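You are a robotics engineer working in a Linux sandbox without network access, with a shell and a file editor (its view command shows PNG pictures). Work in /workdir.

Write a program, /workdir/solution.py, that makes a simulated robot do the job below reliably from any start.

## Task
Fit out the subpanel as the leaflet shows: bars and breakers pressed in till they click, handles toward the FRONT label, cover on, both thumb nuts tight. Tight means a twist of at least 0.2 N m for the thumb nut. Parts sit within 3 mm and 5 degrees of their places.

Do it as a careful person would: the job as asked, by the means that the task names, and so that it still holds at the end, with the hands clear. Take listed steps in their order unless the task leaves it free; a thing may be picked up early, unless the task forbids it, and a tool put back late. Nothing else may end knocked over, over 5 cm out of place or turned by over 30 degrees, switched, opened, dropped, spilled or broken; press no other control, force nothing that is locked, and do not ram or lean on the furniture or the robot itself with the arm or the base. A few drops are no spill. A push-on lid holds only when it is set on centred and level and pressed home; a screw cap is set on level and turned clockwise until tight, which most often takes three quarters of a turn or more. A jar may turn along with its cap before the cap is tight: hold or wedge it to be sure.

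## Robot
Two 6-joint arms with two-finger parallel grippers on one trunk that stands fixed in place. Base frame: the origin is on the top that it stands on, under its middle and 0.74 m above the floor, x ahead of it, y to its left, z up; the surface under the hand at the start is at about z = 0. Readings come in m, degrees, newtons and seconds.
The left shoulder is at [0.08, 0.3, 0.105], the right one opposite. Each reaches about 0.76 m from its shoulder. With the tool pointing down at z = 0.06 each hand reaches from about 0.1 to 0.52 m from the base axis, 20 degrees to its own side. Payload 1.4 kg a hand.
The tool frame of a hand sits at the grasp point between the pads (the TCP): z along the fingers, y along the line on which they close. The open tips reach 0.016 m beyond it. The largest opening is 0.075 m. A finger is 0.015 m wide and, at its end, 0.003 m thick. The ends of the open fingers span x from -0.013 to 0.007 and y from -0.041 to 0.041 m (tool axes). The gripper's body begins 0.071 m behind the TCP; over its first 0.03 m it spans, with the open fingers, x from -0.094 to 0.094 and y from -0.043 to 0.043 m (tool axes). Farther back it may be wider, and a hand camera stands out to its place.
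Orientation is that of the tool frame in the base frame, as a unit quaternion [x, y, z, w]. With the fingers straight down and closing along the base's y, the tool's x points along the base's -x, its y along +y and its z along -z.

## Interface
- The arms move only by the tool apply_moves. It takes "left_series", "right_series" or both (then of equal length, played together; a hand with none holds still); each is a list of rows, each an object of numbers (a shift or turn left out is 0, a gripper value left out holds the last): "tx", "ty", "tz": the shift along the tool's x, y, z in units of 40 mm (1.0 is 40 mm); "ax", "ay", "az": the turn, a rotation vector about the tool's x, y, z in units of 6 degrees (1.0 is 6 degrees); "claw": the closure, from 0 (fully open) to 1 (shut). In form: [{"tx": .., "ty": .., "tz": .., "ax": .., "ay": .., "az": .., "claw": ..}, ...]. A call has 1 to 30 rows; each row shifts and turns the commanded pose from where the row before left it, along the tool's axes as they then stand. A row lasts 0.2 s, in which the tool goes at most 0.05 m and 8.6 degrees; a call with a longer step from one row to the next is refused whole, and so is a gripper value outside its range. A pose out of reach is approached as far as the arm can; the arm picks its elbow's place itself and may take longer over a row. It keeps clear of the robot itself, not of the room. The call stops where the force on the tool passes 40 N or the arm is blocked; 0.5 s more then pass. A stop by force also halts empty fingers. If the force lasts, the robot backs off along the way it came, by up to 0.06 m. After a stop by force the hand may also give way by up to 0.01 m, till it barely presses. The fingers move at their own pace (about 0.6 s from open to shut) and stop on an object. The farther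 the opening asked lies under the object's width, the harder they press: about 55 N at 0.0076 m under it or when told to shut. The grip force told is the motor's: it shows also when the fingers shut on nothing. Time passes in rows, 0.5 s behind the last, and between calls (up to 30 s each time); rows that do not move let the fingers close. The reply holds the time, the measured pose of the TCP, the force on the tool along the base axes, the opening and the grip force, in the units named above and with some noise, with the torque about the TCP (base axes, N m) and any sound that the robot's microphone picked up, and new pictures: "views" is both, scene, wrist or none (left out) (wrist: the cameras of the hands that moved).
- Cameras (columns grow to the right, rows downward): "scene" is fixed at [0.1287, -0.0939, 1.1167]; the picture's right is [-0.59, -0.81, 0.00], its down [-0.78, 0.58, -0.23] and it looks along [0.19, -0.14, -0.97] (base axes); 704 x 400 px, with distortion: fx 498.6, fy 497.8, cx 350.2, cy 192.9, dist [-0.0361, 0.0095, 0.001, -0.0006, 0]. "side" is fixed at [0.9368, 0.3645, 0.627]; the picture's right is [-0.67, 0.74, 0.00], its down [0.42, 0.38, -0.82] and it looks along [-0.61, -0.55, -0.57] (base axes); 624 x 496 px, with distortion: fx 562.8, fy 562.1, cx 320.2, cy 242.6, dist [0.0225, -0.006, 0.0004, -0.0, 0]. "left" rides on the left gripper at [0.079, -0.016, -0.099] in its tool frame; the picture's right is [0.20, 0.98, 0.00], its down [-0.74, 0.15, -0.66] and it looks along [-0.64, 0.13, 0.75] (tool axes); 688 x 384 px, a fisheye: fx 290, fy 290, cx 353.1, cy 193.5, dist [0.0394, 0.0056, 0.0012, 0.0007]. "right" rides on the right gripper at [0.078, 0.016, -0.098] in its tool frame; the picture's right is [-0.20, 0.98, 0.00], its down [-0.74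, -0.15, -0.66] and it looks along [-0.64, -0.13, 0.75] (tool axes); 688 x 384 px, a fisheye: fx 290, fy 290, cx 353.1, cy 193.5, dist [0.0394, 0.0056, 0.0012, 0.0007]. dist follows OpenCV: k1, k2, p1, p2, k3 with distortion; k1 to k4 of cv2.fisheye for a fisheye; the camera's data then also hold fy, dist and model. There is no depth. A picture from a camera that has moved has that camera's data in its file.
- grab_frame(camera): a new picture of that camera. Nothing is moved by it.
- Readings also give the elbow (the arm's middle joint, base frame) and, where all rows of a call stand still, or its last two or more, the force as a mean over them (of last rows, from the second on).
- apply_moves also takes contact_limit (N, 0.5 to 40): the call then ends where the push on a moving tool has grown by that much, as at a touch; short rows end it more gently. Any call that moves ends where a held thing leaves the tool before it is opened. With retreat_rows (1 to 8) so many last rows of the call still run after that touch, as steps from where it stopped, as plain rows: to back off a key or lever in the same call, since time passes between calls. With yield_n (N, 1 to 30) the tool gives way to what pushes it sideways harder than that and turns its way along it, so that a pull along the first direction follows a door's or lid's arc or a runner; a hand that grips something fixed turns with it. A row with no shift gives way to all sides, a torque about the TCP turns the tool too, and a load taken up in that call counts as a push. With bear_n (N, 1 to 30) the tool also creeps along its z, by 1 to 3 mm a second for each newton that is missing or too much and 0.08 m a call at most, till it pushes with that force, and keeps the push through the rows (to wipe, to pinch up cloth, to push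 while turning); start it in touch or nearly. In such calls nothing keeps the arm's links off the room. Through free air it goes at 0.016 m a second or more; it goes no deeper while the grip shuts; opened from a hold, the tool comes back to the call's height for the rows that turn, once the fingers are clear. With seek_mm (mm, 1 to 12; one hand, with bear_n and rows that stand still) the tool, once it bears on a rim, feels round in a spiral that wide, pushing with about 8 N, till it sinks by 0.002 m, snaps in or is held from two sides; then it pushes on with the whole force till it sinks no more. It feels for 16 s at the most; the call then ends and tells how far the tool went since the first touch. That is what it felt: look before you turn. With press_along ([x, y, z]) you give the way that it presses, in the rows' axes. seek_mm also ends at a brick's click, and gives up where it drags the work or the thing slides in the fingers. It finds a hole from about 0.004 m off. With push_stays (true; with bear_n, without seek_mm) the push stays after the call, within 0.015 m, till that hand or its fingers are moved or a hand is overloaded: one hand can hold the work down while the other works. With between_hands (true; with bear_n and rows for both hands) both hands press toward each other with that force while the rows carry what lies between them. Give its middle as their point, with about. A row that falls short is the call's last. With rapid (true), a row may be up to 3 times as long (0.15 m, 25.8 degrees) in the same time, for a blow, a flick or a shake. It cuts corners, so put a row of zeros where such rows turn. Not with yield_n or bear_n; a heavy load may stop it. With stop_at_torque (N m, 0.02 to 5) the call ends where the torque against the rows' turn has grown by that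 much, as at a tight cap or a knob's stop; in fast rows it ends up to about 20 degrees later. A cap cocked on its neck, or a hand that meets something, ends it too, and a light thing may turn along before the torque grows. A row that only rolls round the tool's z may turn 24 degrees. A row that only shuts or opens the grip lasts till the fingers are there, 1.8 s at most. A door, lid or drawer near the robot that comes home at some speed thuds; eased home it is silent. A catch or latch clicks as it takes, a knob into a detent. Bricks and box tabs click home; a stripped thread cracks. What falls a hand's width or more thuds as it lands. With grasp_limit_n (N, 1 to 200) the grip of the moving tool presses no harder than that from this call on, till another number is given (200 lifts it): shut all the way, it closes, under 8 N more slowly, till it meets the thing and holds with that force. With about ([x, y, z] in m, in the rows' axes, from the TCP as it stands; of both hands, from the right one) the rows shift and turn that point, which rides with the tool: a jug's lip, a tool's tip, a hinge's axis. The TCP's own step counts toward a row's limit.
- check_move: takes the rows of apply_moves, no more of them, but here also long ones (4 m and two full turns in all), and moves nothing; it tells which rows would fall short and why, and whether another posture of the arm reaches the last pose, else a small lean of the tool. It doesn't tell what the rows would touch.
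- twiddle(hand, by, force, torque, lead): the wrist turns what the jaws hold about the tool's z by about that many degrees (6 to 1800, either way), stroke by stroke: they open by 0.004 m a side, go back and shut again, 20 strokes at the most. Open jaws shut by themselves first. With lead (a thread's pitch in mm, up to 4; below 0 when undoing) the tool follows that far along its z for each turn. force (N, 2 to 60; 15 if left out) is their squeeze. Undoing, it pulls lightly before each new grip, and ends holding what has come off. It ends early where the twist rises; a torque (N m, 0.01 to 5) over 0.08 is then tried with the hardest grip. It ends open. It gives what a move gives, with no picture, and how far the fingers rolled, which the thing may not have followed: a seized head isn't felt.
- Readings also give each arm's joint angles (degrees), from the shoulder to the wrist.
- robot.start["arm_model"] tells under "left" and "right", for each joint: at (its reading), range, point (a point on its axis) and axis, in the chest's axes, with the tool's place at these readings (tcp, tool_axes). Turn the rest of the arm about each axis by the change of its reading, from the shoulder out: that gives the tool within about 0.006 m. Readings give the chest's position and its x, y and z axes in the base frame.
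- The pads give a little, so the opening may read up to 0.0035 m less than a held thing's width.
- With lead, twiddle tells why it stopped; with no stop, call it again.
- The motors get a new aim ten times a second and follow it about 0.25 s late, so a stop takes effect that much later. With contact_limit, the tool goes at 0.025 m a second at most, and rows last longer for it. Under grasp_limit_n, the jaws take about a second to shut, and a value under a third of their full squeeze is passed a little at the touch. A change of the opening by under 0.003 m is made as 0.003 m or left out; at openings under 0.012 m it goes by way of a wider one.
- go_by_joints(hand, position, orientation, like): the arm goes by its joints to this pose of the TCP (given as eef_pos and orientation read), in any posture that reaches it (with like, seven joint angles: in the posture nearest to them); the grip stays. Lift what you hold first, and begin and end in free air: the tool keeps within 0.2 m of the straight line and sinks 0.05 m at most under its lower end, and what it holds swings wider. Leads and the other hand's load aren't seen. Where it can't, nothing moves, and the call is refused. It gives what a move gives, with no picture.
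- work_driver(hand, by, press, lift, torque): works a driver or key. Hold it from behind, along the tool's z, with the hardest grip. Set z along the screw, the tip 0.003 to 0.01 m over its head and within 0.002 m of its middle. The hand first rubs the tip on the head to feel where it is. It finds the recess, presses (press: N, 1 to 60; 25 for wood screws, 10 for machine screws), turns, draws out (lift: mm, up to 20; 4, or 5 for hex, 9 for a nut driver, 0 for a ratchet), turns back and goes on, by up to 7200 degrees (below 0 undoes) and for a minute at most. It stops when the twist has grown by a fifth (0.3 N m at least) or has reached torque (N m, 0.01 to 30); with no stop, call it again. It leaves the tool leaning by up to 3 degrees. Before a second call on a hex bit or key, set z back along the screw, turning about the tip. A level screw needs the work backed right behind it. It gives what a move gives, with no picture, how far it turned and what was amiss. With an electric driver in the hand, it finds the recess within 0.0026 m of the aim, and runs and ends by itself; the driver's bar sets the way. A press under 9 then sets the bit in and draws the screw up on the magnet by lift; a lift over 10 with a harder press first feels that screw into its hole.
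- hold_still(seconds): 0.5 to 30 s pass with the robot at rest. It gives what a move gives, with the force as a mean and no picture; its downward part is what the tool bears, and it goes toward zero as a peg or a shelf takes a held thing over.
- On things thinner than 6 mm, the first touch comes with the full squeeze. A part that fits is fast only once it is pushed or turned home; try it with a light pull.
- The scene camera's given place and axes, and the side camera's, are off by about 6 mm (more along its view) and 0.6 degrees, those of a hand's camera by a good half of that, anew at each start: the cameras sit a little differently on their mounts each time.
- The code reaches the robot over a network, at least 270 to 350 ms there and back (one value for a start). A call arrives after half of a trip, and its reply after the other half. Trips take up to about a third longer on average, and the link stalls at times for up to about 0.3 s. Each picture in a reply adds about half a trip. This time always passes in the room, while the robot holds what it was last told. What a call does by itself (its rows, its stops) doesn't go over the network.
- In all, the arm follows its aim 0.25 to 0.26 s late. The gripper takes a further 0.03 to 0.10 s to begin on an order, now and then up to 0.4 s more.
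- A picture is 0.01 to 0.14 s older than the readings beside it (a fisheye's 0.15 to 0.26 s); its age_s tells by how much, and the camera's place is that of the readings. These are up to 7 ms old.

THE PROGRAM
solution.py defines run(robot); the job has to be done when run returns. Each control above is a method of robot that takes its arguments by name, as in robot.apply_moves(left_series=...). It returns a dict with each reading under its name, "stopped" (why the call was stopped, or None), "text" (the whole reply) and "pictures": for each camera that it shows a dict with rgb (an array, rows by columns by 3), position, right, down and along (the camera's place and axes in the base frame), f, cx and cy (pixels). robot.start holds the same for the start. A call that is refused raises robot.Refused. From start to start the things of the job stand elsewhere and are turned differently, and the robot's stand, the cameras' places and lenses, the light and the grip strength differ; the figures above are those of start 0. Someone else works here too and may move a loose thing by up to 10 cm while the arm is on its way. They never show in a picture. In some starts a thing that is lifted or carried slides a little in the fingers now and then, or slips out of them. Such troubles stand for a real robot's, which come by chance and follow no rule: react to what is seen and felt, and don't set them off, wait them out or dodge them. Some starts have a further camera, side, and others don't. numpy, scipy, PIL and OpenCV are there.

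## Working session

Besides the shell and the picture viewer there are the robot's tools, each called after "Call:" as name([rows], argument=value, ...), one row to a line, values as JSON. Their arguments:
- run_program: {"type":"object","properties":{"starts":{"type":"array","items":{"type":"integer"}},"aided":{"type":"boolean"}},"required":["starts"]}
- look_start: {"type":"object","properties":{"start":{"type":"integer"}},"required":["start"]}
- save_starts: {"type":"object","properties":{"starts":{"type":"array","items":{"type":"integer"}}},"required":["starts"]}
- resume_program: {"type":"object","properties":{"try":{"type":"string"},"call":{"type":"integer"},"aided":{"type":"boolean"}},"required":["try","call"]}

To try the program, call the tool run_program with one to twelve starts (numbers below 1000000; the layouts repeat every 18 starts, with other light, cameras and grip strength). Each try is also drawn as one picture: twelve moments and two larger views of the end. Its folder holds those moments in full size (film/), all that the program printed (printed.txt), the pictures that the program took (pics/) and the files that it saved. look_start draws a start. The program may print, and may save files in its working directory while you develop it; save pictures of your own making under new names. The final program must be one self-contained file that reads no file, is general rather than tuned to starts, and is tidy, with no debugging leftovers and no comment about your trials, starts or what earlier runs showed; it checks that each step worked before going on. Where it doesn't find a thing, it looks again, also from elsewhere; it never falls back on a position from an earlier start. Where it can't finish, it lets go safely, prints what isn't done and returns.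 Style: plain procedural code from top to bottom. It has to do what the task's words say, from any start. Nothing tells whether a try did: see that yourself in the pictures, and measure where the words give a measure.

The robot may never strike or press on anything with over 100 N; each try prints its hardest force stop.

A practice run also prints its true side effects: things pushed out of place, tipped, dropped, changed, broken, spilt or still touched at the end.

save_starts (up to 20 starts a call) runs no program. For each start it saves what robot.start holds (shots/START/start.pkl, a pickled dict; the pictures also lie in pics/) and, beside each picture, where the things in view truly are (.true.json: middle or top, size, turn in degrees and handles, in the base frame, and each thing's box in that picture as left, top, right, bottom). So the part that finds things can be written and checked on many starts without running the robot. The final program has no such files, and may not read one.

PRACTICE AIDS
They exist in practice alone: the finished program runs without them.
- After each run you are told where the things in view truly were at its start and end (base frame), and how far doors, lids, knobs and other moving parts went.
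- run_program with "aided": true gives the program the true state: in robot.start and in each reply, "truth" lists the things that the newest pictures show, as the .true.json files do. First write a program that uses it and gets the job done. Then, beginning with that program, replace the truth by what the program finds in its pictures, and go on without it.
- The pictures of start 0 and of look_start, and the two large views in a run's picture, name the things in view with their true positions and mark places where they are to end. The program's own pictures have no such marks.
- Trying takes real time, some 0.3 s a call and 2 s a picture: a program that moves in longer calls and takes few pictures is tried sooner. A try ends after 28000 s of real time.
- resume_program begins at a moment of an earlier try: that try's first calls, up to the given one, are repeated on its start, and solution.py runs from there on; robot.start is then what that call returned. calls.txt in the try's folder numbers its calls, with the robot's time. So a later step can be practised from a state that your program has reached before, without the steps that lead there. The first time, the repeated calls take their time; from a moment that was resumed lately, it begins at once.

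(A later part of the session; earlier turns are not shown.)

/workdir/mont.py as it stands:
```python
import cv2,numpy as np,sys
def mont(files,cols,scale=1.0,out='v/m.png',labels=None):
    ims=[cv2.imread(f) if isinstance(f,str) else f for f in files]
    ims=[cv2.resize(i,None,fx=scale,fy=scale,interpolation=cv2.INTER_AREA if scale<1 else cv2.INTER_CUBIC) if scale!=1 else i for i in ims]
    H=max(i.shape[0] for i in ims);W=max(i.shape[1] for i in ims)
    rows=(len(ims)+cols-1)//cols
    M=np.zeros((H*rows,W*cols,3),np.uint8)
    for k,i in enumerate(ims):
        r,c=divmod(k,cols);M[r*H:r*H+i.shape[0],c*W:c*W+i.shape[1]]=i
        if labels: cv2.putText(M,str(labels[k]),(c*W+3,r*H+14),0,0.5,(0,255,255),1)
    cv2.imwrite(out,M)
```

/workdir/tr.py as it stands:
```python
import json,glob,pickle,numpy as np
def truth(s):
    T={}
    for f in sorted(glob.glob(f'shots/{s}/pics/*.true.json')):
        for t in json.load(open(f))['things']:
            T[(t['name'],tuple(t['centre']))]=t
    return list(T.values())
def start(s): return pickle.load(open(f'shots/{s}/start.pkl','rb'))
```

```bash
mkdir -p /workdir/src /workdir/exp; cd /workdir; cat > exp/base0.py <<'E'
import numpy as np, cv2, pickle, time
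from scipy.spatial.transform import Rotation as Ro
np.set_printoptions(precision=4,suppress=True,linewidth=170)
SIDE={'left':1.0,'right':-1.0}
def rot(v): return Ro.from_rotvec(v).as_matrix()
def rvec(R): return Ro.from_matrix(R).as_rotvec()
def rx(a): return rot([np.radians(a),0,0])
def ry(a): return rot([0,np.radians(a),0])
def rz(a): return rot([0,0,np.radians(a)])
def pose(p,R=np.eye(3)):
    T=np.eye(4);T[:3,:3]=R;T[:3,3]=p;return T
inv=np.linalg.inv
DOWN=np.diag([-1.,1,-1])
def fk(hand,q):
    # yaw, q2,q3,q4, side tilt, roll
    R=rz(q[0]);p=np.array([0.06,0.3*SIDE[hand],0.105])+R@[0.02,0,0]
    R=R@ry(q[1]);p=p+R@[0,0,0.264]
    R=R@ry(q[2]-90);p=p+R@[0.245,0,0.06]
    R=R@ry(q[3]-90);p=p+R@[0,0,-0.074]
    R=R@rx(q[4])@DOWN@rz(q[5])
    return pose(p+R@[0.044,0,0.1663],R)
LO=np.array([-140,-88,2,-88,-88,-118.]);HI=np.array([140,118,175,88,88,118.])
def ik(hand,T):
    R=T[:3,:3];W=T[:3,3]-R@[0.044,0,0.1663]-[0.06,0.3*SIDE[hand],0.105]
    yaw=np.degrees(np.arctan2(W[1],W[0]));Rl=rz(-yaw)@R;z=Rl[:,2]
    q5=np.degrees(np.arcsin(z[1]));ph=np.degrees(np.arctan2(-z[0],-z[2]))
    M=(ry(ph)@rx(q5)@DOWN).T@Rl;q6=np.degrees(np.arctan2(M[1,0],M[0,0]))
    r=np.hypot(W[0],W[1])-0.02+0.074*np.sin(np.radians(ph));h=W[2]+0.074*np.cos(np.radians(ph))
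    a,b=0.264,np.hypot(.245,.06);d=np.hypot(r,h);c=(d*d-a*a-b*b)/(2*a*b)
    if abs(c)>1: return None
    e=np.arccos(c);q2=np.degrees(np.arctan2(r,h)-np.arctan2(b*np.sin(e),a+b*np.cos(e)))
    q3=np.degrees(e+np.arctan2(.06,.245))
    q=np.array([yaw,q2,q3,ph+180-q2-q3,q5,q6])
    return q if (q>=LO).all() and (q<=HI).all() else None
def myq(hand,j):
    s=SIDE[hand];return np.array([-s*j[0],j[1],j[3],j[4],s*(j[5]-90),-s*j[6]])
def meas(r,h): return pose(r[h+'_eef_pos'],Ro.from_quat(r[h+'_orientation']).as_matrix())
def row(A,B):
    D=inv(A)@B;t=D[:3,3]/0.04;a=np.degrees(rvec(D[:3,:3]))/6
    return dict(tx=t[0],ty=t[1],tz=t[2],ax=a[0],ay=a[1],az=a[2])
def diff(A,B): return np.r_[(B[:3,3]-A[:3,3])*1000,np.degrees(rvec(B[:3,:3]@A[:3,:3].T))]
def jpath(hand,A,B,step=0.04,turn=7):
    qa,qb=ik(hand,A),ik(hand,B);n=1
    while True:
        P=[A]+[fk(hand,qa+(qb-qa)*k/n) for k in range(1,n)]+[B]
        D=[diff(a,b) for a,b in zip(P,P[1:])]
        if max(np.linalg.norm(d[:3]) for d in D)<step*1000 and max(np.linalg.norm(d[3:]) for d in D)<turn: return P
        n+=1
def lpath(A,B,step=0.04,turn=7):
    d=diff(A,B);n=int(max(np.linalg.norm(d[:3])/1000/step,np.linalg.norm(d[3:])/turn))+1
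    return [pose(A[:3,3]+d[:3]/1000*k/n,rot(np.radians(d[3:])*k/n)@A[:3,:3]) for k in range(n+1)]
def rows(P): return [row(a,b) for a,b in zip(P,P[1:])]
E
cat > /tmp/t.py <<'E'
exec(open('/workdir/exp/base0.py').read())
import sys; sys.path.insert(0,'/workdir')
from tr import *
for s in (0,6):
  d=start(s)
  for h in SIDE:
    q=myq(h,d[h+'_joint angles']);print(q,ik(h,meas(d,h)),diff(fk(h,q),meas(d,h)))
q=np.array([20,30,80,50,30,70.]);print(ik('left',fk('left',q)))
for p,R in [((0.3,-0.3,0.15),DOWN),((0.25,-0.3,0.15),DOWN),((0.2,-0.3,0.16),DOWN),((0.25,-0.3,0.14),rz(90)@DOWN),((0.25,-0.3,0.14),rz(-90)@DOWN),((0.48,-0.3,0.2),ry(-35)@DOWN),((0.40,-0.3,0.25),ry(-45)@DOWN),((0.3,-0.3,0.3),ry(-25)@DOWN)]:
    print(p,ik('right',pose(p,R)))
E
python3 /tmp/t.py
```

```text
[-0.5 25.4 72.2 83.  -0.4 -0.5] [-0.4609 25.3589 72.1473 83.0626 -0.4635 -0.5732] [-0.0835 -0.0098  0.4687 -0.063  -0.0301  0.1129]
[-59.    1.6 102.7  75.3  -0.4 -58.6] [-58.988    1.5976 102.6618  75.3098  -0.3947 -58.6457] [ 0.1252 -0.1088  0.1647 -0.0236 -0.02    0.0577]
[-0.4 25.5 72.4 83.1 -0.4 -0.6] [-0.3724 25.5008 72.4847 83.0419 -0.4671 -0.5974] [-0.0723 -0.0299 -0.3509 -0.0669  0.0278  0.0262]
[-62.1  21.6  83.8  74.3  -0.5 -62. ] [-62.1025  21.6727  83.6806  74.4029  -0.5185 -61.989 ] [-0.0235 -0.0941  0.114   0.041   0.0426 -0.0136]
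[20. 30. 80. 50. 30. 70.]
(0.3, -0.3, 0.15) [ 0.      2.7545 96.0927 81.1528  0.      0.    ]
(0.25, -0.3, 0.15) [  0.      -8.0792 106.3984  81.6808   0.       0.    ]
(0.2, -0.3, 0.16) [  0.     -18.594  112.0596  86.5344   0.       0.    ]
(0.25, -0.3, 0.14) [ 13.0387 -16.777  115.4117  81.3653   0.     -76.9613]
(0.25, -0.3, 0.14) [-13.0387 -16.777  115.4117  81.3653   0.      76.9613]
(0.48, -0.3, 0.2) [ 0.     11.5438 78.8255 54.6307  0.      0.    ]
(0.4, -0.3, 0.25) [  0.     -12.0787  95.4512  51.6274   0.       0.    ]
(0.3, -0.3, 0.3) None
```

```bash
cd /workdir; cat exp/base0.py - > solution.py <<'E'
LOG=[]
def run(robot):
    r=robot.start;h='right'
    C=meas(r,h)
    def go(B,look=True,tag=''):
        nonlocal C,r
        P=jpath(h,C,B);M0=meas(r,h)
        r=robot.apply_moves(right_series=rows(P))
        M=meas(r,h)
        print(tag,'t',r['t'],'n',len(P)-1,'vs cmd',diff(B,M),'vs meas-based',diff(M0@inv(C)@B,M),'F',r[h+'_force'],r['stopped'])
        C=B
        if look:
            g=robot.grab_frame(camera=h);LOG.append(g);print('   after',diff(M,meas(g,h)),g['t'])
    for p,R in [((0.35,-0.3,0.15),DOWN),((0.3,-0.3,0.16),DOWN),((0.25,-0.3,0.16),DOWN),((0.25,-0.38,0.14),DOWN),((0.25,-0.2,0.14),DOWN),
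                ((0.25,-0.25,0.14),rz(90)@DOWN),((0.25,-0.25,0.10),rz(90)@DOWN),((0.25,-0.16,0.10),rz(90)@DOWN),((0.25,-0.25,0.14),rz(90)@DOWN),((0.28,-0.28,0.10),DOWN),((0.25,-0.3,0.14),rz(-90)@DOWN),((0.25,-0.3,0.10),rz(-90)@DOWN),((0.25,-0.4,0.10),rz(-90)@DOWN),
                ((0.3,-0.35,0.14),DOWN),((0.53,-0.39,0.13),ry(-25)@DOWN),((0.58,-0.39,0.15),ry(-40)@DOWN),((0.58,-0.25,0.2),ry(-50)@DOWN),((0.58,-0.35,0.25),ry(-55)@DOWN),((0.45,-0.29,0.12),ry(-5)@DOWN),((0.3,-0.3,0.15),DOWN)]:
        B=pose(p,R)
        if ik(h,B) is None: print('no ik',p);continue
        go(B,tag=str(p))
    print(r['text']);print(LOG[-1]['text']);print(LOG[-1].keys())
    for d in ([0,0,-.03],[0,0,.002],[0,0,.002],[0,0,.002],[0,0,.002],[0,0,-.002],[0,0,-.002],[0,0,-.002],[0,0,-.002],[.002,0,0],[.002,0,0],[.002,0,0],[-.002,0,0],[-.002,0,0],[-.002,0,0],[0,.002,0],[0,.002,0],[0,.002,0],[0,-.002,0],[0,-.002,0],[0,-.002,0]):
        go(pose(d)@C,False,str(d))
    for c in (1,.8,.5,.3,0):
        r=robot.apply_moves(right_series=[dict(claw=c)],views='both' if c==.5 else 'wrist');print(c,r['t'],r['right_width'],r['right_finger_force'],list(r['pictures']));LOG.append(r)
    pickle.dump(LOG,open('log.pkl','wb'))
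E
```

```text
(no output)
```

Call:
run_program(starts=[4], aided=true)

```text
start 4: the program crashed; ended at 2 s after 2 calls; force stops 0; side effects: none; picture: runs/003_start4/film.png
truly, at the start (base frame, m): subpanel enclosure middle [0.25, -0.283, 0.033], turned -88.0 degrees; panel cover middle [0.445, -0.29, 0.01], turned -90.0 degrees; brass ground bar middle [0.395, -0.038, 0.005], turned -62.0 degrees; silver neutral bar middle [0.513, -0.528, 0.008], turned -108.0 degrees; green double breaker middle [0.352, -0.536, 0.033], turned -97.0 degrees; red twenty amp breaker middle [0.214, -0.072, 0.033], turned -80.0 degrees; red twenty amp breaker middle [0.242, -0.493, 0.033], turned -83.0 degrees; blue fifteen amp breaker middle [0.12, -0.075, 0.033], turned -80.0 degrees; yellow twenty five amp breaker middle [0.317, -0.074, 0.033], turned -89.0 degrees; blue fifteen amp breaker middle [0.122, -0.559, 0.033], turned -97.0 degrees; blue fifteen amp breaker middle [0.173, -0.022, 0.033], turned -92.0 degrees; red twenty amp breaker middle [0.316, -0.027, 0.033], turned -82.0 degrees; yellow twenty five amp breaker middle [0.153, -0.635, 0.033], turned -87.0 degrees; red twenty amp breaker middle [0.272, 0.041, 0.033], turned -108.0 degrees; blue fifteen amp breaker middle [0.26, -0.622, 0.033], turned -83.0 degrees; thumb nut middle [0.454, 0.004, 0.008], turned -110.0 degrees
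truly, at the end (base frame, m): subpanel enclosure middle [0.25, -0.283, 0.033], turned -88.0 degrees; panel cover middle [0.445, -0.29, 0.01], turned -90.0 degrees; brass ground bar middle [0.395, -0.038, 0.005], turned -62.0 degrees; silver neutral bar middle [0.513, -0.528, 0.008], turned -108.0 degrees; green double breaker middle [0.352, -0.536, 0.033], turned -97.0 degrees; red twenty amp breaker middle [0.214, -0.072, 0.033], turned -80.0 degrees; red twenty amp breaker middle [0.242, -0.493, 0.033], turned -83.0 degrees; blue fifteen amp breaker middle [0.12, -0.075, 0.033], turned -80.0 degrees; yellow twenty five amp breaker middle [0.317, -0.074, 0.033], turned -89.0 degrees; blue fifteen amp breaker middle [0.122, -0.559, 0.033], turned -97.0 degrees; blue fifteen amp breaker middle [0.173, -0.022, 0.033], turned -92.0 degrees; red twenty amp breaker middle [0.316, -0.027, 0.033], turned -82.0 degrees; yellow twenty five amp breaker middle [0.153, -0.635, 0.033], turned -87.0 degrees; red twenty amp breaker middle [0.272, 0.041, 0.033], turned -108.0 degrees; blue fifteen amp breaker middle [0.26, -0.622, 0.033], turned -83.0 degrees; thumb nut middle [0.454, 0.004, 0.008], turned -110.0 degrees
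(0.35, -0.3, 0.15) t 1.1 n 2 vs cmd [ 3.9     1.6    -0.8     0.2292 -0.3438 -0.1146] vs meas-based [ 3.9     1.6    -0.8     0.2292 -0.3438 -0.1146] F [2.5, 0.1, 0.9] None
Traceback (most recent call last):
  File "solution.py", line 71, in run
    go(B,tag=str(p))
    ~~^^^^^^^^^^^^^^
  File "solution.py", line 65, in go
    g=robot.grab_frame(camera=h);LOG.append(g);print('   after',diff(M,meas(g,h)),g['t'])
                                                                       ~~~~^^^^^
  File "solution.py", line 37, in meas
    def meas(r,h): return pose(r[h+'_eef_pos'],Ro.from_quat(r[h+'_orientation']).as_matrix())
                               ~^^^^^^^^^^^^^^
KeyError: 'right_eef_pos'
```

```bash
cd /workdir; python3 - <<'E'
s=open('solution.py').read()
s=s.replace("g=robot.grab_frame(camera=h);LOG.append(g);print('   after',diff(M,meas(g,h)),g['t'])","g=robot.apply_moves(right_series=[dict(tx=0)],views='wrist');LOG.append(g);print('   after',diff(M,meas(g,h)),g['t']);r=g")
s=s.replace("    print(r['text']);","    g=robot.grab_frame(camera='scene');print(g.keys(),g['text']);print(r['text']);")
open('solution.py','w').write(s)
E
```

```text
(no output)
```

Call:
run_program(starts=[4])

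```text
start 4: the program ran to its end; ended at 93 s after 67 calls; force stops 0; side effects: none; picture: runs/004_start4/film.png
truly, at the start (base frame, m): subpanel enclosure middle [0.25, -0.283, 0.033], turned -88.0 degrees; panel cover middle [0.445, -0.29, 0.01], turned -90.0 degrees; brass ground bar middle [0.395, -0.038, 0.005], turned -62.0 degrees; silver neutral bar middle [0.513, -0.528, 0.008], turned -108.0 degrees; green double breaker middle [0.352, -0.536, 0.033], turned -97.0 degrees; red twenty amp breaker middle [0.214, -0.072, 0.033], turned -80.0 degrees; red twenty amp breaker middle [0.242, -0.493, 0.033], turned -83.0 degrees; blue fifteen amp breaker middle [0.12, -0.075, 0.033], turned -80.0 degrees; yellow twenty five amp breaker middle [0.317, -0.074, 0.033], turned -89.0 degrees; blue fifteen amp breaker middle [0.122, -0.559, 0.033], turned -97.0 degrees; blue fifteen amp breaker middle [0.173, -0.022, 0.033], turned -92.0 degrees; red twenty amp breaker middle [0.316, -0.027, 0.033], turned -82.0 degrees; yellow twenty five amp breaker middle [0.153, -0.635, 0.033], turned -87.0 degrees; red twenty amp breaker middle [0.272, 0.041, 0.033], turned -108.0 degrees; blue fifteen amp breaker middle [0.26, -0.622, 0.033], turned -83.0 degrees; thumb nut middle [0.454, 0.004, 0.008], turned -110.0 degrees
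truly, at the end (base frame, m): subpanel enclosure middle [0.25, -0.283, 0.033], turned -88.0 degrees; panel cover middle [0.445, -0.29, 0.01], turned -90.0 degrees; brass ground bar middle [0.395, -0.038, 0.005], turned -62.0 degrees; silver neutral bar middle [0.513, -0.528, 0.008], turned -108.0 degrees; green double breaker middle [0.352, -0.536, 0.033], turned -97.0 degrees; red twenty amp breaker middle [0.214, -0.072, 0.033], turned -80.0 degrees; red twenty amp breaker middle [0.242, -0.493, 0.033], turned -83.0 degrees; blue fifteen amp breaker middle [0.12, -0.075, 0.033], turned -80.0 degrees; yellow twenty five amp breaker middle [0.317, -0.074, 0.033], turned -89.0 degrees; blue fifteen amp breaker middle [0.122, -0.559, 0.033], turned -97.0 degrees; blue fifteen amp breaker middle [0.173, -0.022, 0.033], turned -92.0 degrees; red twenty amp breaker middle [0.316, -0.027, 0.033], turned -82.0 degrees; yellow twenty five amp breaker middle [0.153, -0.635, 0.033], turned -87.0 degrees; red twenty amp breaker middle [0.272, 0.041, 0.033], turned -108.0 degrees; blue fifteen amp breaker middle [0.26, -0.622, 0.033], turned -83.0 degrees; thumb nut middle [0.454, 0.004, 0.008], turned -110.0 degrees
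ne
[0, 0, -0.002] t 71.5 n 1 vs cmd [ 1.2     1.3    -0.3     0.      0.1146 -0.1146] vs meas-based [ 1.316   0.5     0.3999 -0.0003 -0.3438 -0.    ] F [2.3, -0.5, 1.0] None
[0, 0, -0.002] t 72.5 n 1 vs cmd [ 0.8     0.9    -0.5     0.      0.2292 -0.1146] vs meas-based [-0.396  -0.4    -0.2     0.0001  0.1146  0.    ] F [2.1, 1.0, 0.7] None
[0.002, 0, 0] t 73.6 n 1 vs cmd [-1.1     1.1    -0.5     0.      0.3438 -0.1146] vs meas-based [-1.9     0.204   0.008   0.0001  0.1146  0.    ] F [-0.9, 0.2, -0.4] None
[0.002, 0, 0] t 74.6 n 1 vs cmd [-2.9     1.2    -0.6     0.      0.3438 -0.1146] vs meas-based [-1.8    0.104 -0.088  0.     0.     0.   ] F [-1.6, 0.4, -1.1] None
[0.002, 0, 0] t 75.6 n 1 vs cmd [-3.1     1.1    -0.8     0.      0.3438 -0.1146] vs meas-based [-0.2   -0.096 -0.188  0.     0.     0.   ] F [0.4, -0.1, -0.3] None
[-0.002, 0, 0] t 76.7 n 1 vs cmd [-1.6     0.7    -0.9     0.      0.3438 -0.2292] vs meas-based [ 1.5    -0.404  -0.112  -0.0003  0.     -0.1146] F [-0.2, 0.3, 0.1] None
[-0.002, 0, 0] t 77.7 n 1 vs cmd [ 0.      0.8    -1.2     0.      0.4584 -0.2292] vs meas-based [ 1.5999  0.092  -0.312   0.0002  0.1146  0.    ] F [1.0, -0.3, 0.6] None
[-0.002, 0, 0] t 78.7 n 1 vs cmd [ 1.      0.5    -1.5     0.      0.4584 -0.2292] vs meas-based [ 0.9999 -0.308  -0.316   0.      0.      0.    ] F [1.9, -0.4, -0.4] None
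[0, 0.002, 0] t 79.8 n 1 vs cmd [ 1.2    -0.4    -1.6     0.      0.3438 -0.1146] vs meas-based [ 0.192  -0.9    -0.1     0.0002 -0.1146  0.1146] F [1.6, 0.1, 0.3] None
[0, 0.002, 0] t 80.8 n 1 vs cmd [ 0.8    -0.2    -1.3     0.      0.3438  0.    ] vs meas-based [-0.404   0.2     0.3     0.0003  0.      0.1146] F [0.5, -0.2, 0.4] None
[0, 0.002, 0] t 81.8 n 1 vs cmd [ 0.8     0.3    -1.5     0.      0.3438  0.    ] vs meas-based [ 0.   0.5 -0.2  0.   0.   0. ] F [1.4, 0.4, 0.4] None
[0, -0.002, 0] t 82.8 n 1 vs cmd [ 1.2     1.1    -1.4     0.      0.3438 -0.2292] vs meas-based [ 0.4     0.8     0.1    -0.0007 -0.     -0.2292] F [1.6, 0.5, 0.3] None
[0, -0.002, 0] t 83.9 n 1 vs cmd [ 1.      2.     -1.5     0.      0.3438 -0.2292] vs meas-based [-0.192  0.9   -0.1    0.     0.     0.   ] F [1.8, -0.2, -0.9] None
[0, -0.002, 0] t 84.9 n 1 vs cmd [ 0.6     2.     -1.2     0.      0.3438 -0.2292] vs meas-based [-0.392 -0.     0.3    0.     0.     0.   ] F [1.0, -0.4, 0.0] None
1 86.3 0.0 39.4 ['right']
0.8 87.8 0.015 0.0 ['right']
0.5 89.2 0.0371 0.0 ['scene', 'right']
0.3 91.1 0.052 0.0 ['right']
0 92.5 0.075 0.0 ['right']
```

```bash
cd /workdir; ls runs/004_start4 runs/004_start4/pics | head -20; cut -c1-230 runs/004_start4/printed.txt | sed 's/vs meas-based.*F/F/' | head -100; python3 -c "
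from mont import *
import glob
f=sorted(glob.glob('runs/004_start4/pics/*right.png'))
mont(f[1:7],2,out='v/m1.png',labels=[x[-13:] for x in f[1:7]])
mont(f[7:13],2,out='v/m2.png',labels=[x[-13:] for x in f[7:13]])
mont(f[13:19],2,out='v/m3.png',labels=[x[-13:] for x in f[13:19]])
print(len(f))"
```

```text
runs/004_start4:
calls.txt
film
film.png
log.pkl
pics
printed.txt
solution.py

runs/004_start4/pics:
000_left.json
000_left.png
000_right.json
000_right.png
000_scene.json
000_scene.png
000_side.json
000_side.png
002_right.json
002_right.png
(0.35, -0.3, 0.15) t 1.1 n 2 vs cmd [ 2.5     2.     -1.7     0.3438 -0.1146 -0.2292] F [2.9, 0.1, 0.9] None
   after [-0.2 -0.1  0.   0.   0.   0. ] 2.1
(0.3, -0.3, 0.16) t 3.5 n 2 vs cmd [ 3.2     1.8    -0.6     0.3438 -0.3438 -0.1146] F [2.2, 0.0, 0.9] None
   after [-0.7     0.2     0.      0.0006  0.2295 -0.1139] 4.6
(0.25, -0.3, 0.16) t 6.0 n 2 vs cmd [ 3.7     1.4     0.1     0.3438 -0.4584 -0.2292] F [1.5, 0.2, 1.2] None
   after [-0.2 -0.1 -0.1  0.   0.   0. ] 7.0
(0.25, -0.38, 0.14) t 8.6 n 3 vs cmd [ 1.1     0.      2.4    -0.1146 -0.4584 -0.3438] F [-0.2, 0.3, 0.9] None
   after [-0.1     0.      0.     -0.1146  0.0003 -0.0005] 9.7
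(0.25, -0.2, 0.14) t 11.7 n 5 vs cmd [-3.2    -0.4    -1.2     0.4584  0.4584  0.1146] F [-0.7, -1.0, -1.1] None
   after [0.5 0.3 0.5 0.  0.  0. ] 12.7
(0.25, -0.25, 0.14) t 16.3 n 13 vs cmd [ 1.8     0.7    -0.1     0.081  -0.081  -0.4049] F [1.9, 0.6, 0.7] None
   after [0.  0.1 0.  0.  0.  0. ] 17.4
(0.25, -0.25, 0.1) t 18.8 n 2 vs cmd [ 0.6     0.8     0.6     0.      0.162  -0.4049] F [0.8, 0.3, 0.9] None
   after [-0.1 -0.1  0.   0.   0.   0. ] 19.8
(0.25, -0.16, 0.1) t 21.4 n 3 vs cmd [-3.8    -2.     -0.3    -0.1621  0.4862  0.    ] F [-1.0, -2.4, -1.2] None
   after [ 0.3  0.3 -0.4  0.   0.   0. ] 22.4
(0.25, -0.25, 0.14) t 24.0 n 3 vs cmd [ 1.4     1.6    -0.6     0.081  -0.2431 -0.3242] F [1.5, 0.3, 1.2] None
   after [-0.2 -0.2 -0.2  0.   0.   0. ] 25.1
(0.28, -0.28, 0.1) t 28.7 n 13 vs cmd [-1.2    -0.1     0.6    -0.1146  0.      0.3438] F [0.3, 0.1, 0.1] None
   after [ 0.1  0.  -0.1  0.   0.   0. ] 29.7
(0.25, -0.3, 0.14) t 33.3 n 13 vs cmd [ 2.6    -0.1     0.1    -0.3242 -0.3242  0.6483] F [0.9, 0.1, 1.0] None
   after [-0.5     0.2     0.3     0.0801  0.2431 -0.1625] 34.4
(0.25, -0.3, 0.1) t 35.8 n 2 vs cmd [ 0.7    -0.2     0.6    -0.081   0.2429  0.4049] F [1.1, -1.2, 1.6] None
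   after [0. 0. 0. 0. 0. 0.] 36.8
(0.25, -0.4, 0.1) t 38.4 n 3 vs cmd [-2.8     1.6    -1.8    -0.1621  0.4862 -0.1621] F [-1.8, 1.0, -0.3] None
   after [ 0.     -0.1     0.     -0.0816  0.0809 -0.1618] 39.4
(0.3, -0.35, 0.14) t 43.1 n 13 vs cmd [-1.      0.1    -0.5     0.      0.     -0.4584] F [-3.0, 1.4, -1.1] None
   after [ 0.2     0.4    -0.2     0.      0.      0.2292] 44.2
(0.53, -0.39, 0.13) t 46.6 n 7 vs cmd [-3.8     2.      0.8    -0.1367  0.4023  0.0871] F [-3.1, 0.9, -1.8] None
   after [ 0.1    -0.1     0.1    -0.112  -0.0001 -0.0244] 47.6
(0.58, -0.39, 0.15) t 49.4 n 3 vs cmd [ 0.8    -0.5    -6.1    -0.2937  0.7386  0.137 ] F [5.1, -0.1, 1.3] None
   after [ 0.1     0.2    -0.3     0.1077  0.1082  0.0383] 50.4
(0.58, -0.25, 0.2) t 52.2 n 4 vs cmd [ 0.4     1.1    -5.1     0.007   0.7138  0.2561] F [-0.6, -0.2, -1.3] None
   after [-0.2     0.8     0.     -0.0475 -0.1042  0.104 ] 53.3
(0.58, -0.35, 0.25) t 54.9 n 3 vs cmd [  1.9      0.4    -10.2     -0.1462   0.9987  -0.4637] F [-0.9, 0.9, -1.5] None
   after [-0.3    -1.1     0.5     0.0517 -0.1024 -0.1017] 55.9
(0.45, -0.29, 0.12) t 58.7 n 8 vs cmd [-0.7    -0.1     1.2     0.4529 -0.3872  0.1345] F [0.6, 0.0, 1.0] None
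   after [ 0.   0.  -0.1  0.   0.   0. ] 59.8
(0.3, -0.3, 0.15) t 61.6 n 4 vs cmd [ 3.5     1.3    -0.9     0.     -0.3438 -0.1146] F [1.3, 0.0, 0.9] None
   after [-0.5 -0.3 -0.4  0.   0.   0. ] 62.6
dict_keys(['stopped', 'text', 'taken', 'pictures']) taken
t: 62.6
left_eef_pos: [0.3975, 0.2958, 0.123]
left_orientation: [0.0, 1.0, -0.004, -0.006]
left_force: [-0.2, 0.7, 0.6]
left_mean force: [-0.27, -0.2, -0.25]
left_wrist_torque: [0.01, 0.04, 0.0]
left_width: 0.075
left_finger_force: 0.1
left_joint angles: [0.5, 25.4, 0.0, 74.0, 81.3, 89.6, 0.5]
left_elbow: [0.193, 0.2991, 0.344]
right_eef_pos: [0.303, -0.299, 0.1487]
right_orientation: [0.001, 1.0, 0.0, 0.003]
right_force: [0.3, 0.2, 0.9]
right_mean force: [1.06, -0.03, 0.51]
right_wrist_torque: [0.02, -0.03, -0.01]
right_width: 0.075
right_finger_force: 0.1
right_joint angles: [0.2, 3.2, 0.0, 95.9, 80.7, 90.0, 0.3]
right_elbow: [0.0949, -0.3002, 0.3689]
right joints allow a turn about the tool's z of: [120.0, -120.0]
chest position: [-0.0001, 0.0001, 0.1052]
chest axes: [[1.0, 0.0, 0.0], [0.0, 1.0, 0.0], [0.0, 0.0, 1.0]]
t: 62.6
left_eef_pos: [0.3975, 0.2958, 0.123]
left_orientation: [0.0, 1.0, -0.004, -0.006]
left_force: [-0.2, 0.7, 0.6]
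left_mean force: [-0.27, -0.2, -0.25]
left_wrist_torque: [0.01, 0.04, 0.0]
left_width: 0.075
left_finger_force: 0.1
left_joint angles: [0.5, 25.4, 0.0, 74.0, 81.3, 89.6, 0.5]
left_elbow: [0.193, 0.2991, 0.344]
right_eef_pos: [0.303, -0.299, 0.1487]
right_orientation: [0.001, 1.0, 0.0, 0.003]
right_force: [0.3, 0.2, 0.9]
right_mean force: [1.06, -0.03, 0.51]
right_wrist_torque: [0.02, -0.03, -0.01]
right_width: 0.075
right_finger_force: 0.1
right_joint angles: [0.2, 3.2, 0.0, 95.9, 80.7, 90.0, 0.3]
right_elbow: [0.0949, -0.3002, 0.3689]
right joints allow a turn about the tool's z of: [120.0, -120.0]
chest position: [-0.0001, 0.0001, 0.1052]
chest axes: [[1.0, 0.0, 0.0], [0.0, 1.0, 0.0], [0.0, 0.0, 1.0]]
dict_keys(['stopped', 'text', 't', 'left_eef_pos', 'left_orientation', 'left_force', 'left_mean force', 'left_wrist_torque', 'left_width', 'left_finger_force', 'left_joint angles', 'left_elbow', 'right_eef_pos', 'right_orientation
[0, 0, -0.03] t 64.3 n 1 vs cmd [ 1.2     0.6    -1.      0.      0.3438 -0.2292] F [2.8, 1.2, 0.9] None
[0, 0, 0.002] t 65.3 n 1 vs cmd [ 0.7     0.7    -3.      0.      0.4584 -0.2292] F [1.4, -1.2, -1.0] None
[0, 0, 0.002] t 66.3 n 1 vs cmd [-0.8     0.9    -4.2     0.      0.8021 -0.1146] F [-1.3, -0.3, -0.9] None
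[0, 0, 0.002] t 67.4 n 1 vs cmd [-0.7     0.4    -4.1     0.      0.6875 -0.2292] F [-0.1, 0.0, -0.9] None
[0, 0, 0.002] t 68.4 n 1 vs cmd [-0.9     1.     -4.9     0.      0.6875 -0.1146] F [-0.1, 0.0, -1.5] None
[0, 0, -0.002] t 69.5 n 1 vs cmd [-0.5     0.9    -3.      0.      0.6875 -0.1146] F [1.0, -1.1, 0.2] None
[0, 0, -0.002] t 70.5 n 1 vs cmd [-0.1     0.8    -0.7     0.      0.4584 -0.1146] F [1.2, 0.2, 0.5] None
[0, 0, -0.002] t 71.5 n 1 vs cmd [ 1.2     1.3    -0.3     0.      0.1146 -0.1146] F [2.3, -0.5, 1.0] None
[0, 0, -0.002] t 72.5 n 1 vs cmd [ 0.8     0.9    -0.5     0.      0.2292 -0.1146] F [2.1, 1.0, 0.7] None
[0.002, 0, 0] t 73.6 n 1 vs cmd [-1.1     1.1    -0.5     0.      0.3438 -0.1146] F [-0.9, 0.2, -0.4] None
[0.002, 0, 0] t 74.6 n 1 vs cmd [-2.9     1.2    -0.6     0.      0.3438 -0.1146] F [-1.6, 0.4, -1.1] None
[0.002, 0, 0] t 75.6 n 1 vs cmd [-3.1     1.1    -0.8     0.      0.3438 -0.1146] F [0.4, -0.1, -0.3] None
[-0.002, 0, 0] t 76.7 n 1 vs cmd [-1.6     0.7    -0.9     0.      0.3438 -0.2292] F [-0.2, 0.3, 0.1] None
[-0.002, 0, 0] t 77.7 n 1 vs cmd [ 0.      0.8    -1.2     0.      0.4584 -0.2292] F [1.0, -0.3, 0.6] None
26
```

View /workdir/v/m1.png

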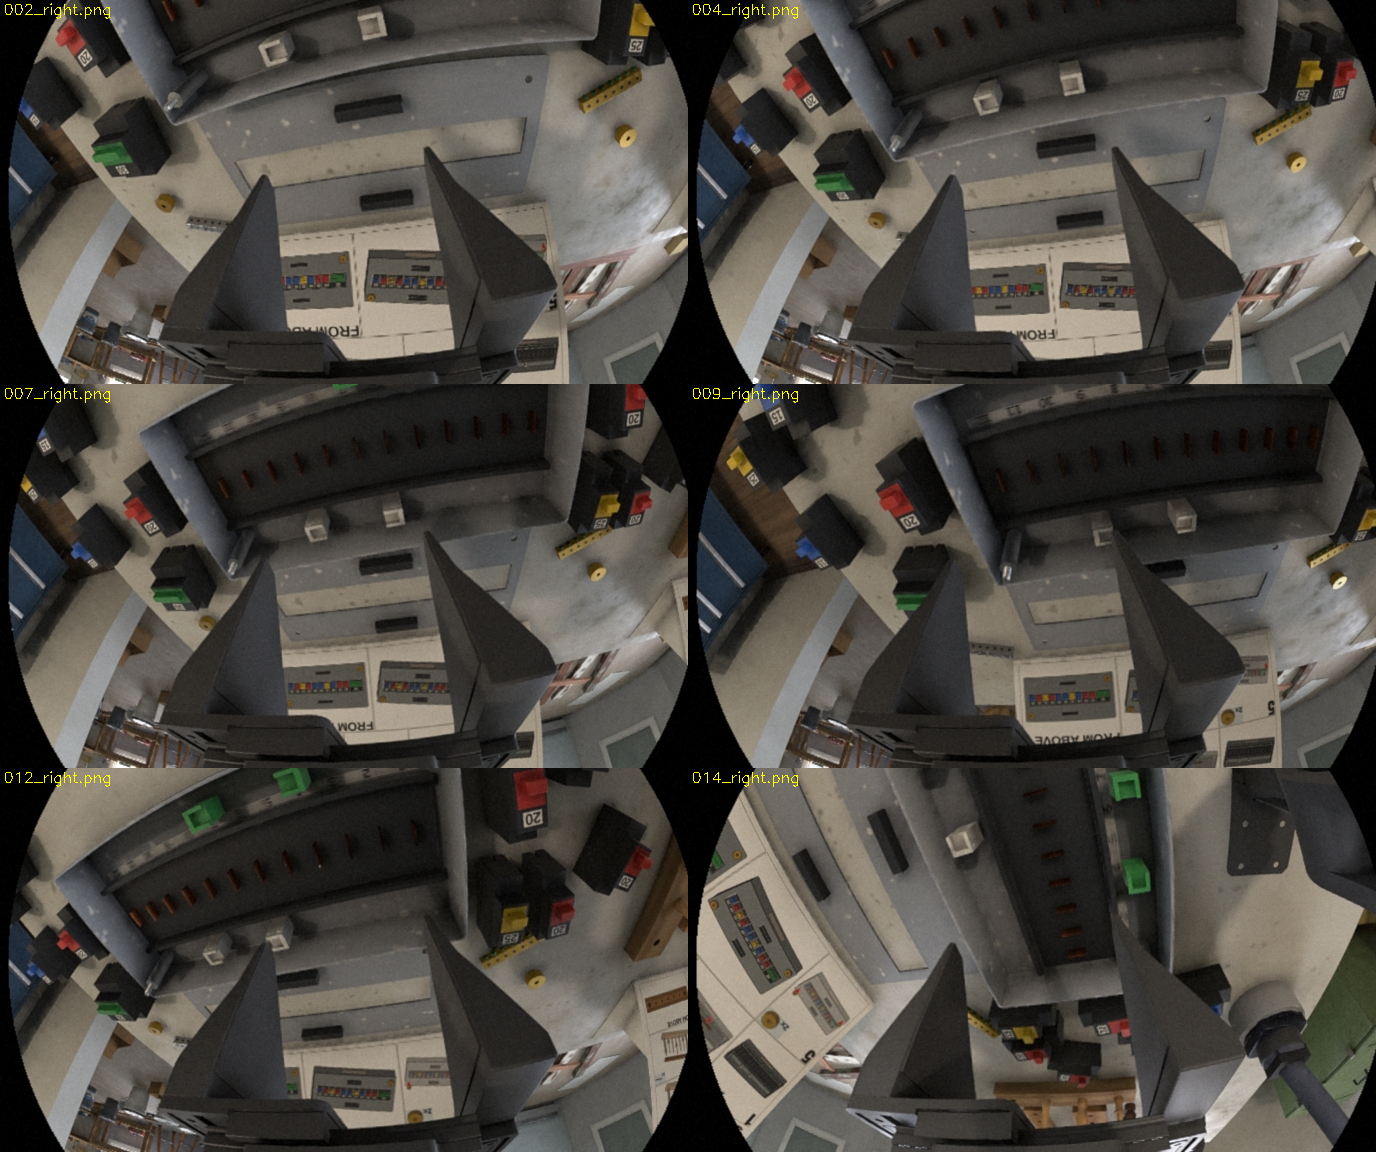

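View /workdir/v/m2.png

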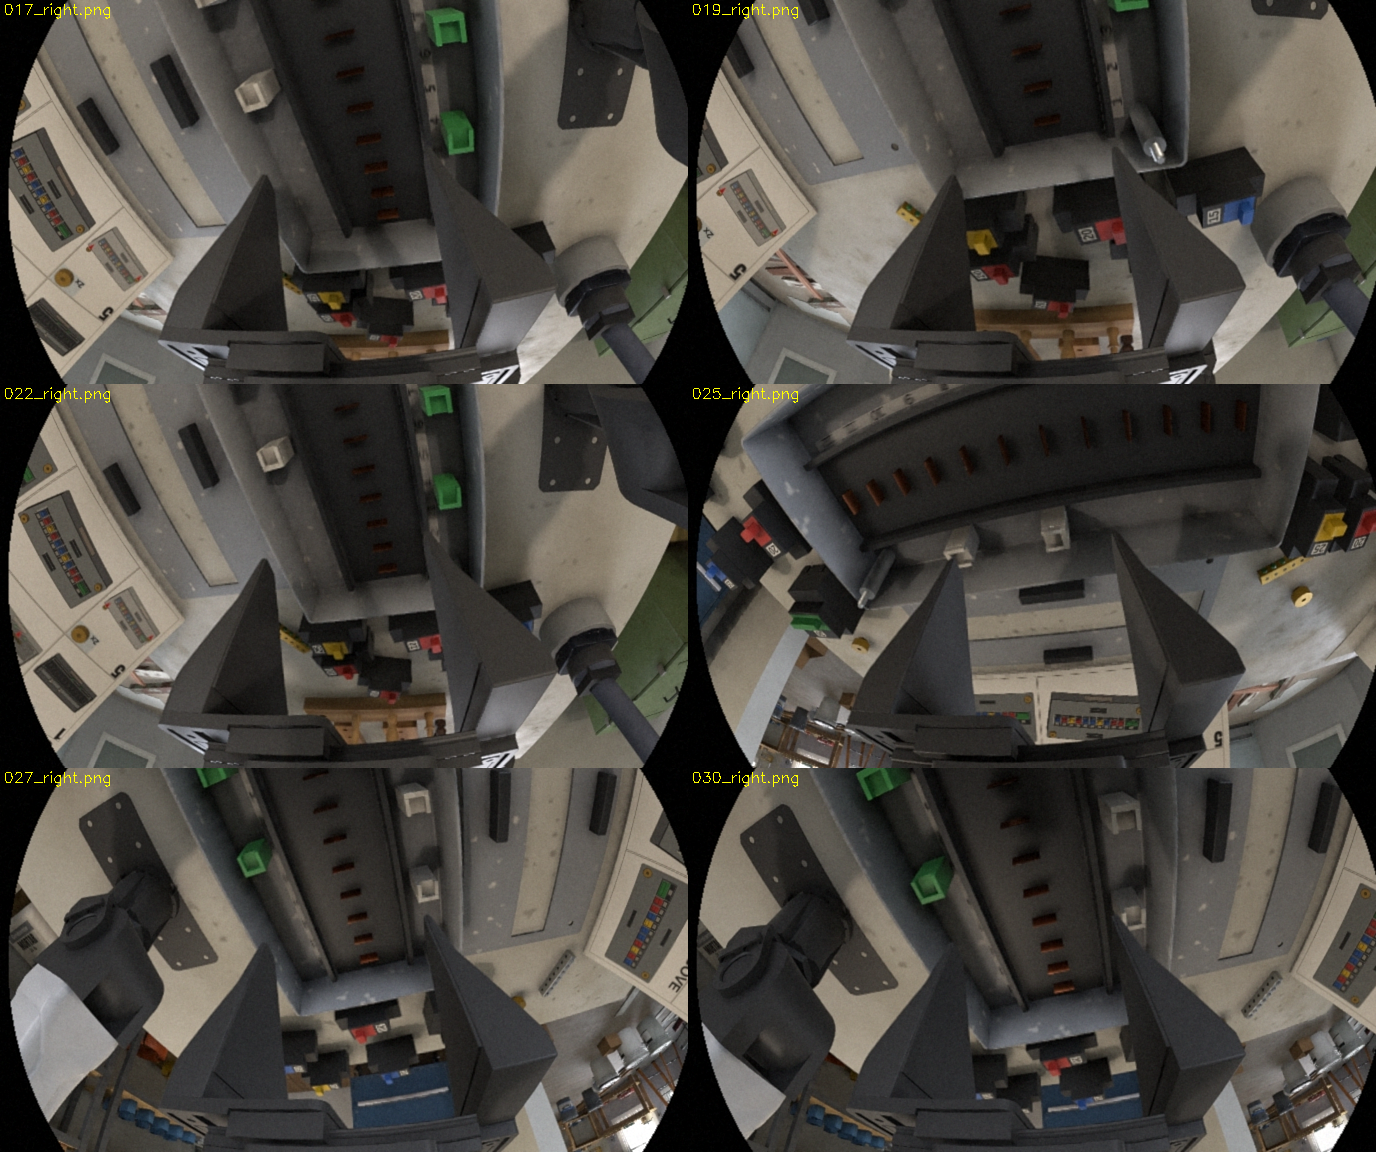

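View /workdir/v/m3.png

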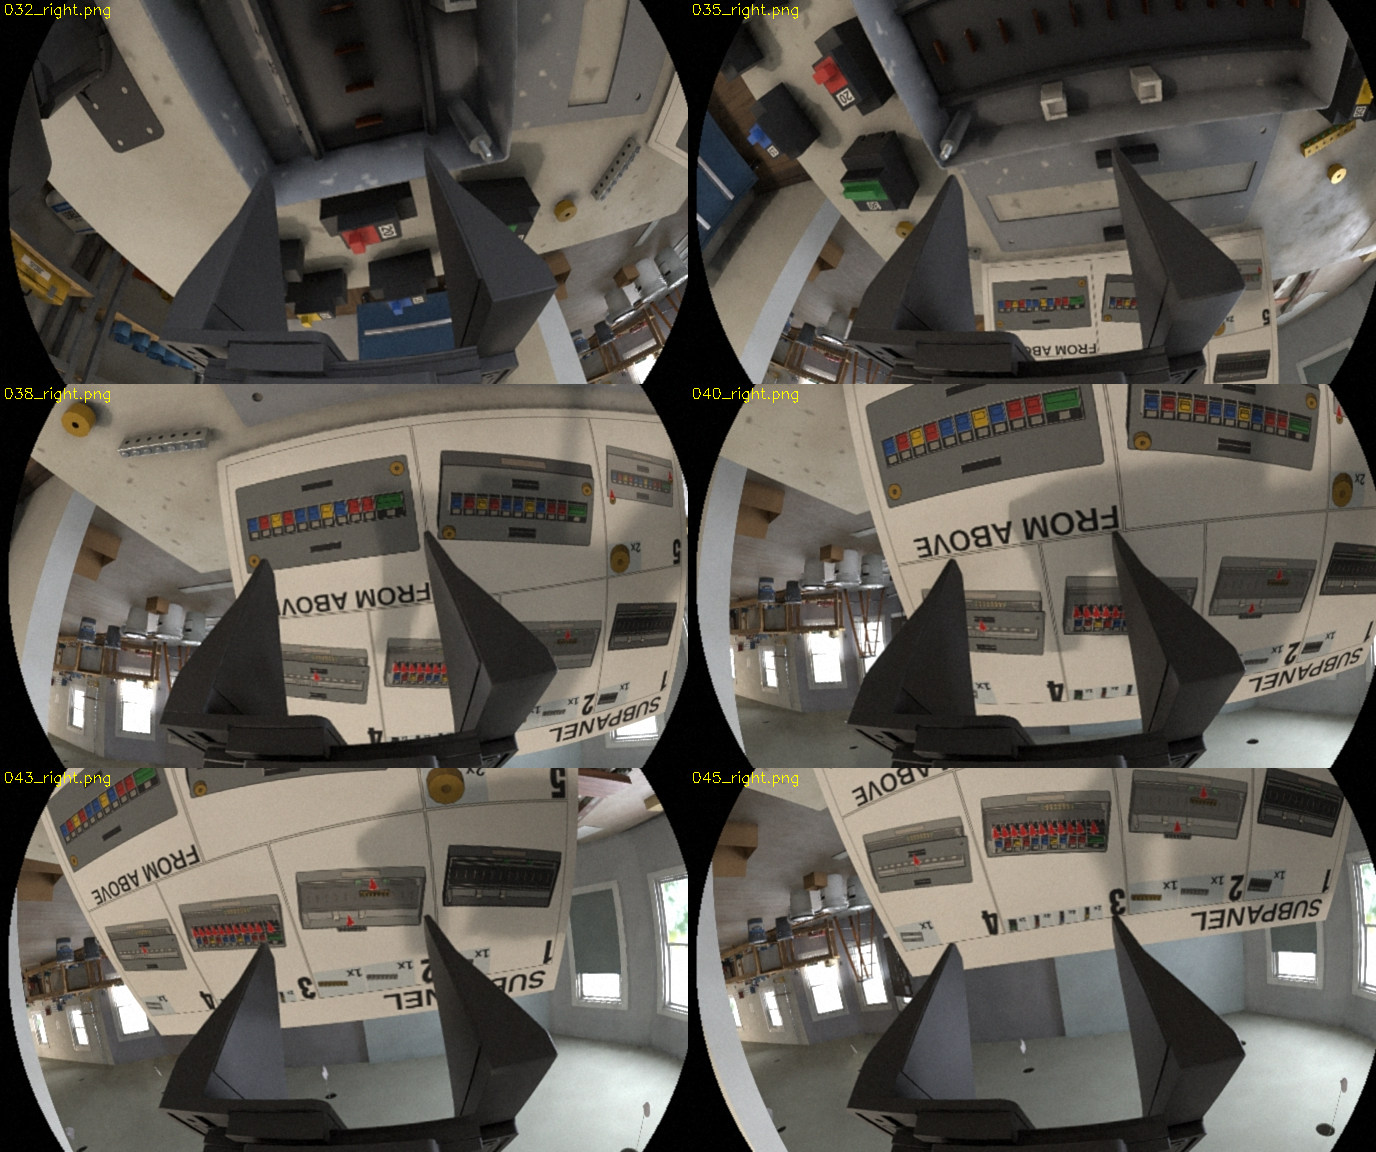

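```bash
cd /workdir; cat >> exp/base0.py <<'E'
def cam_pose(p): 
    R=np.array([p['right'],p['down'],p['along']]).T;U,_,V=np.linalg.svd(R);return pose(p['position'],U@V)
def proj(p,X):
    X=np.asarray(X,float);k=p['dist'];z=X[...,2]
    if p['model']=='fisheye':
        r=np.hypot(X[...,0],X[...,1])+1e-12;t=np.arctan2(r,z);t2=t*t
        s=t*(1+t2*(k[0]+t2*(k[1]+t2*(k[2]+t2*k[3]))))/r;x,y=X[...,0]*s,X[...,1]*s
    else:
        a,b=X[...,0]/z,X[...,1]/z;r=a*a+b*b;s=1+r*(k[0]+r*(k[1]+r*k[4]))
        x=a*s+2*k[2]*a*b+k[3]*(r+2*a*a);y=b*s+k[2]*(r+2*b*b)+2*k[3]*a*b
    return np.stack([p['f']*x+p['cx'],p['fy']*y+p['cy']],-1)
def tf(T,X): return np.asarray(X)@T[:3,:3].T+T[:3,3]
E
cat > /tmp/t.py <<'E'
exec(open('/workdir/exp/base0.py').read())
import sys; sys.path.insert(0,'/workdir')
from tr import *
from mont import *
ims=[]
for s in range(18):
    d=start(s);p=d['pictures']['scene']
    c=[t for t in truth(s) if t['name']=='panel cover'][0]['centre']
    u,v=np.meshgrid(np.linspace(0.25,-0.3,440),np.linspace(0.2,-0.02,176))
    X=np.stack([c[0]+0.115+v*0.55,c[1]+u,v*0.83],-1)
    m=proj(p,tf(inv(cam_pose(p)),X)).astype(np.float32)
    im=cv2.remap(p['rgb'][...,::-1].copy(),m[...,0],m[...,1],cv2.INTER_CUBIC)
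    ims.append(np.clip(im*(200/np.percentile(im,90)),0,255).astype(np.uint8))
mont(ims,3,out='v/m1.png',labels=range(18))
a=cv2.imread('runs/004_start4/pics/040_right.png')[::-1,::-1][250:384,270:530]
b=cv2.imread('runs/004_start4/pics/043_right.png')[::-1,::-1][150:320,110:410]
c=cv2.imread('runs/004_start4/pics/038_right.png')[::-1,::-1][200:330,0:260]
d=cv2.imread('runs/004_start4/pics/045_right.png')[::-1,::-1][200:370,230:530]
mont([a,c,b,d],2,scale=2.5,out='v/m2.png')
E
python3 /tmp/t.py
```

```text
(no output)
```

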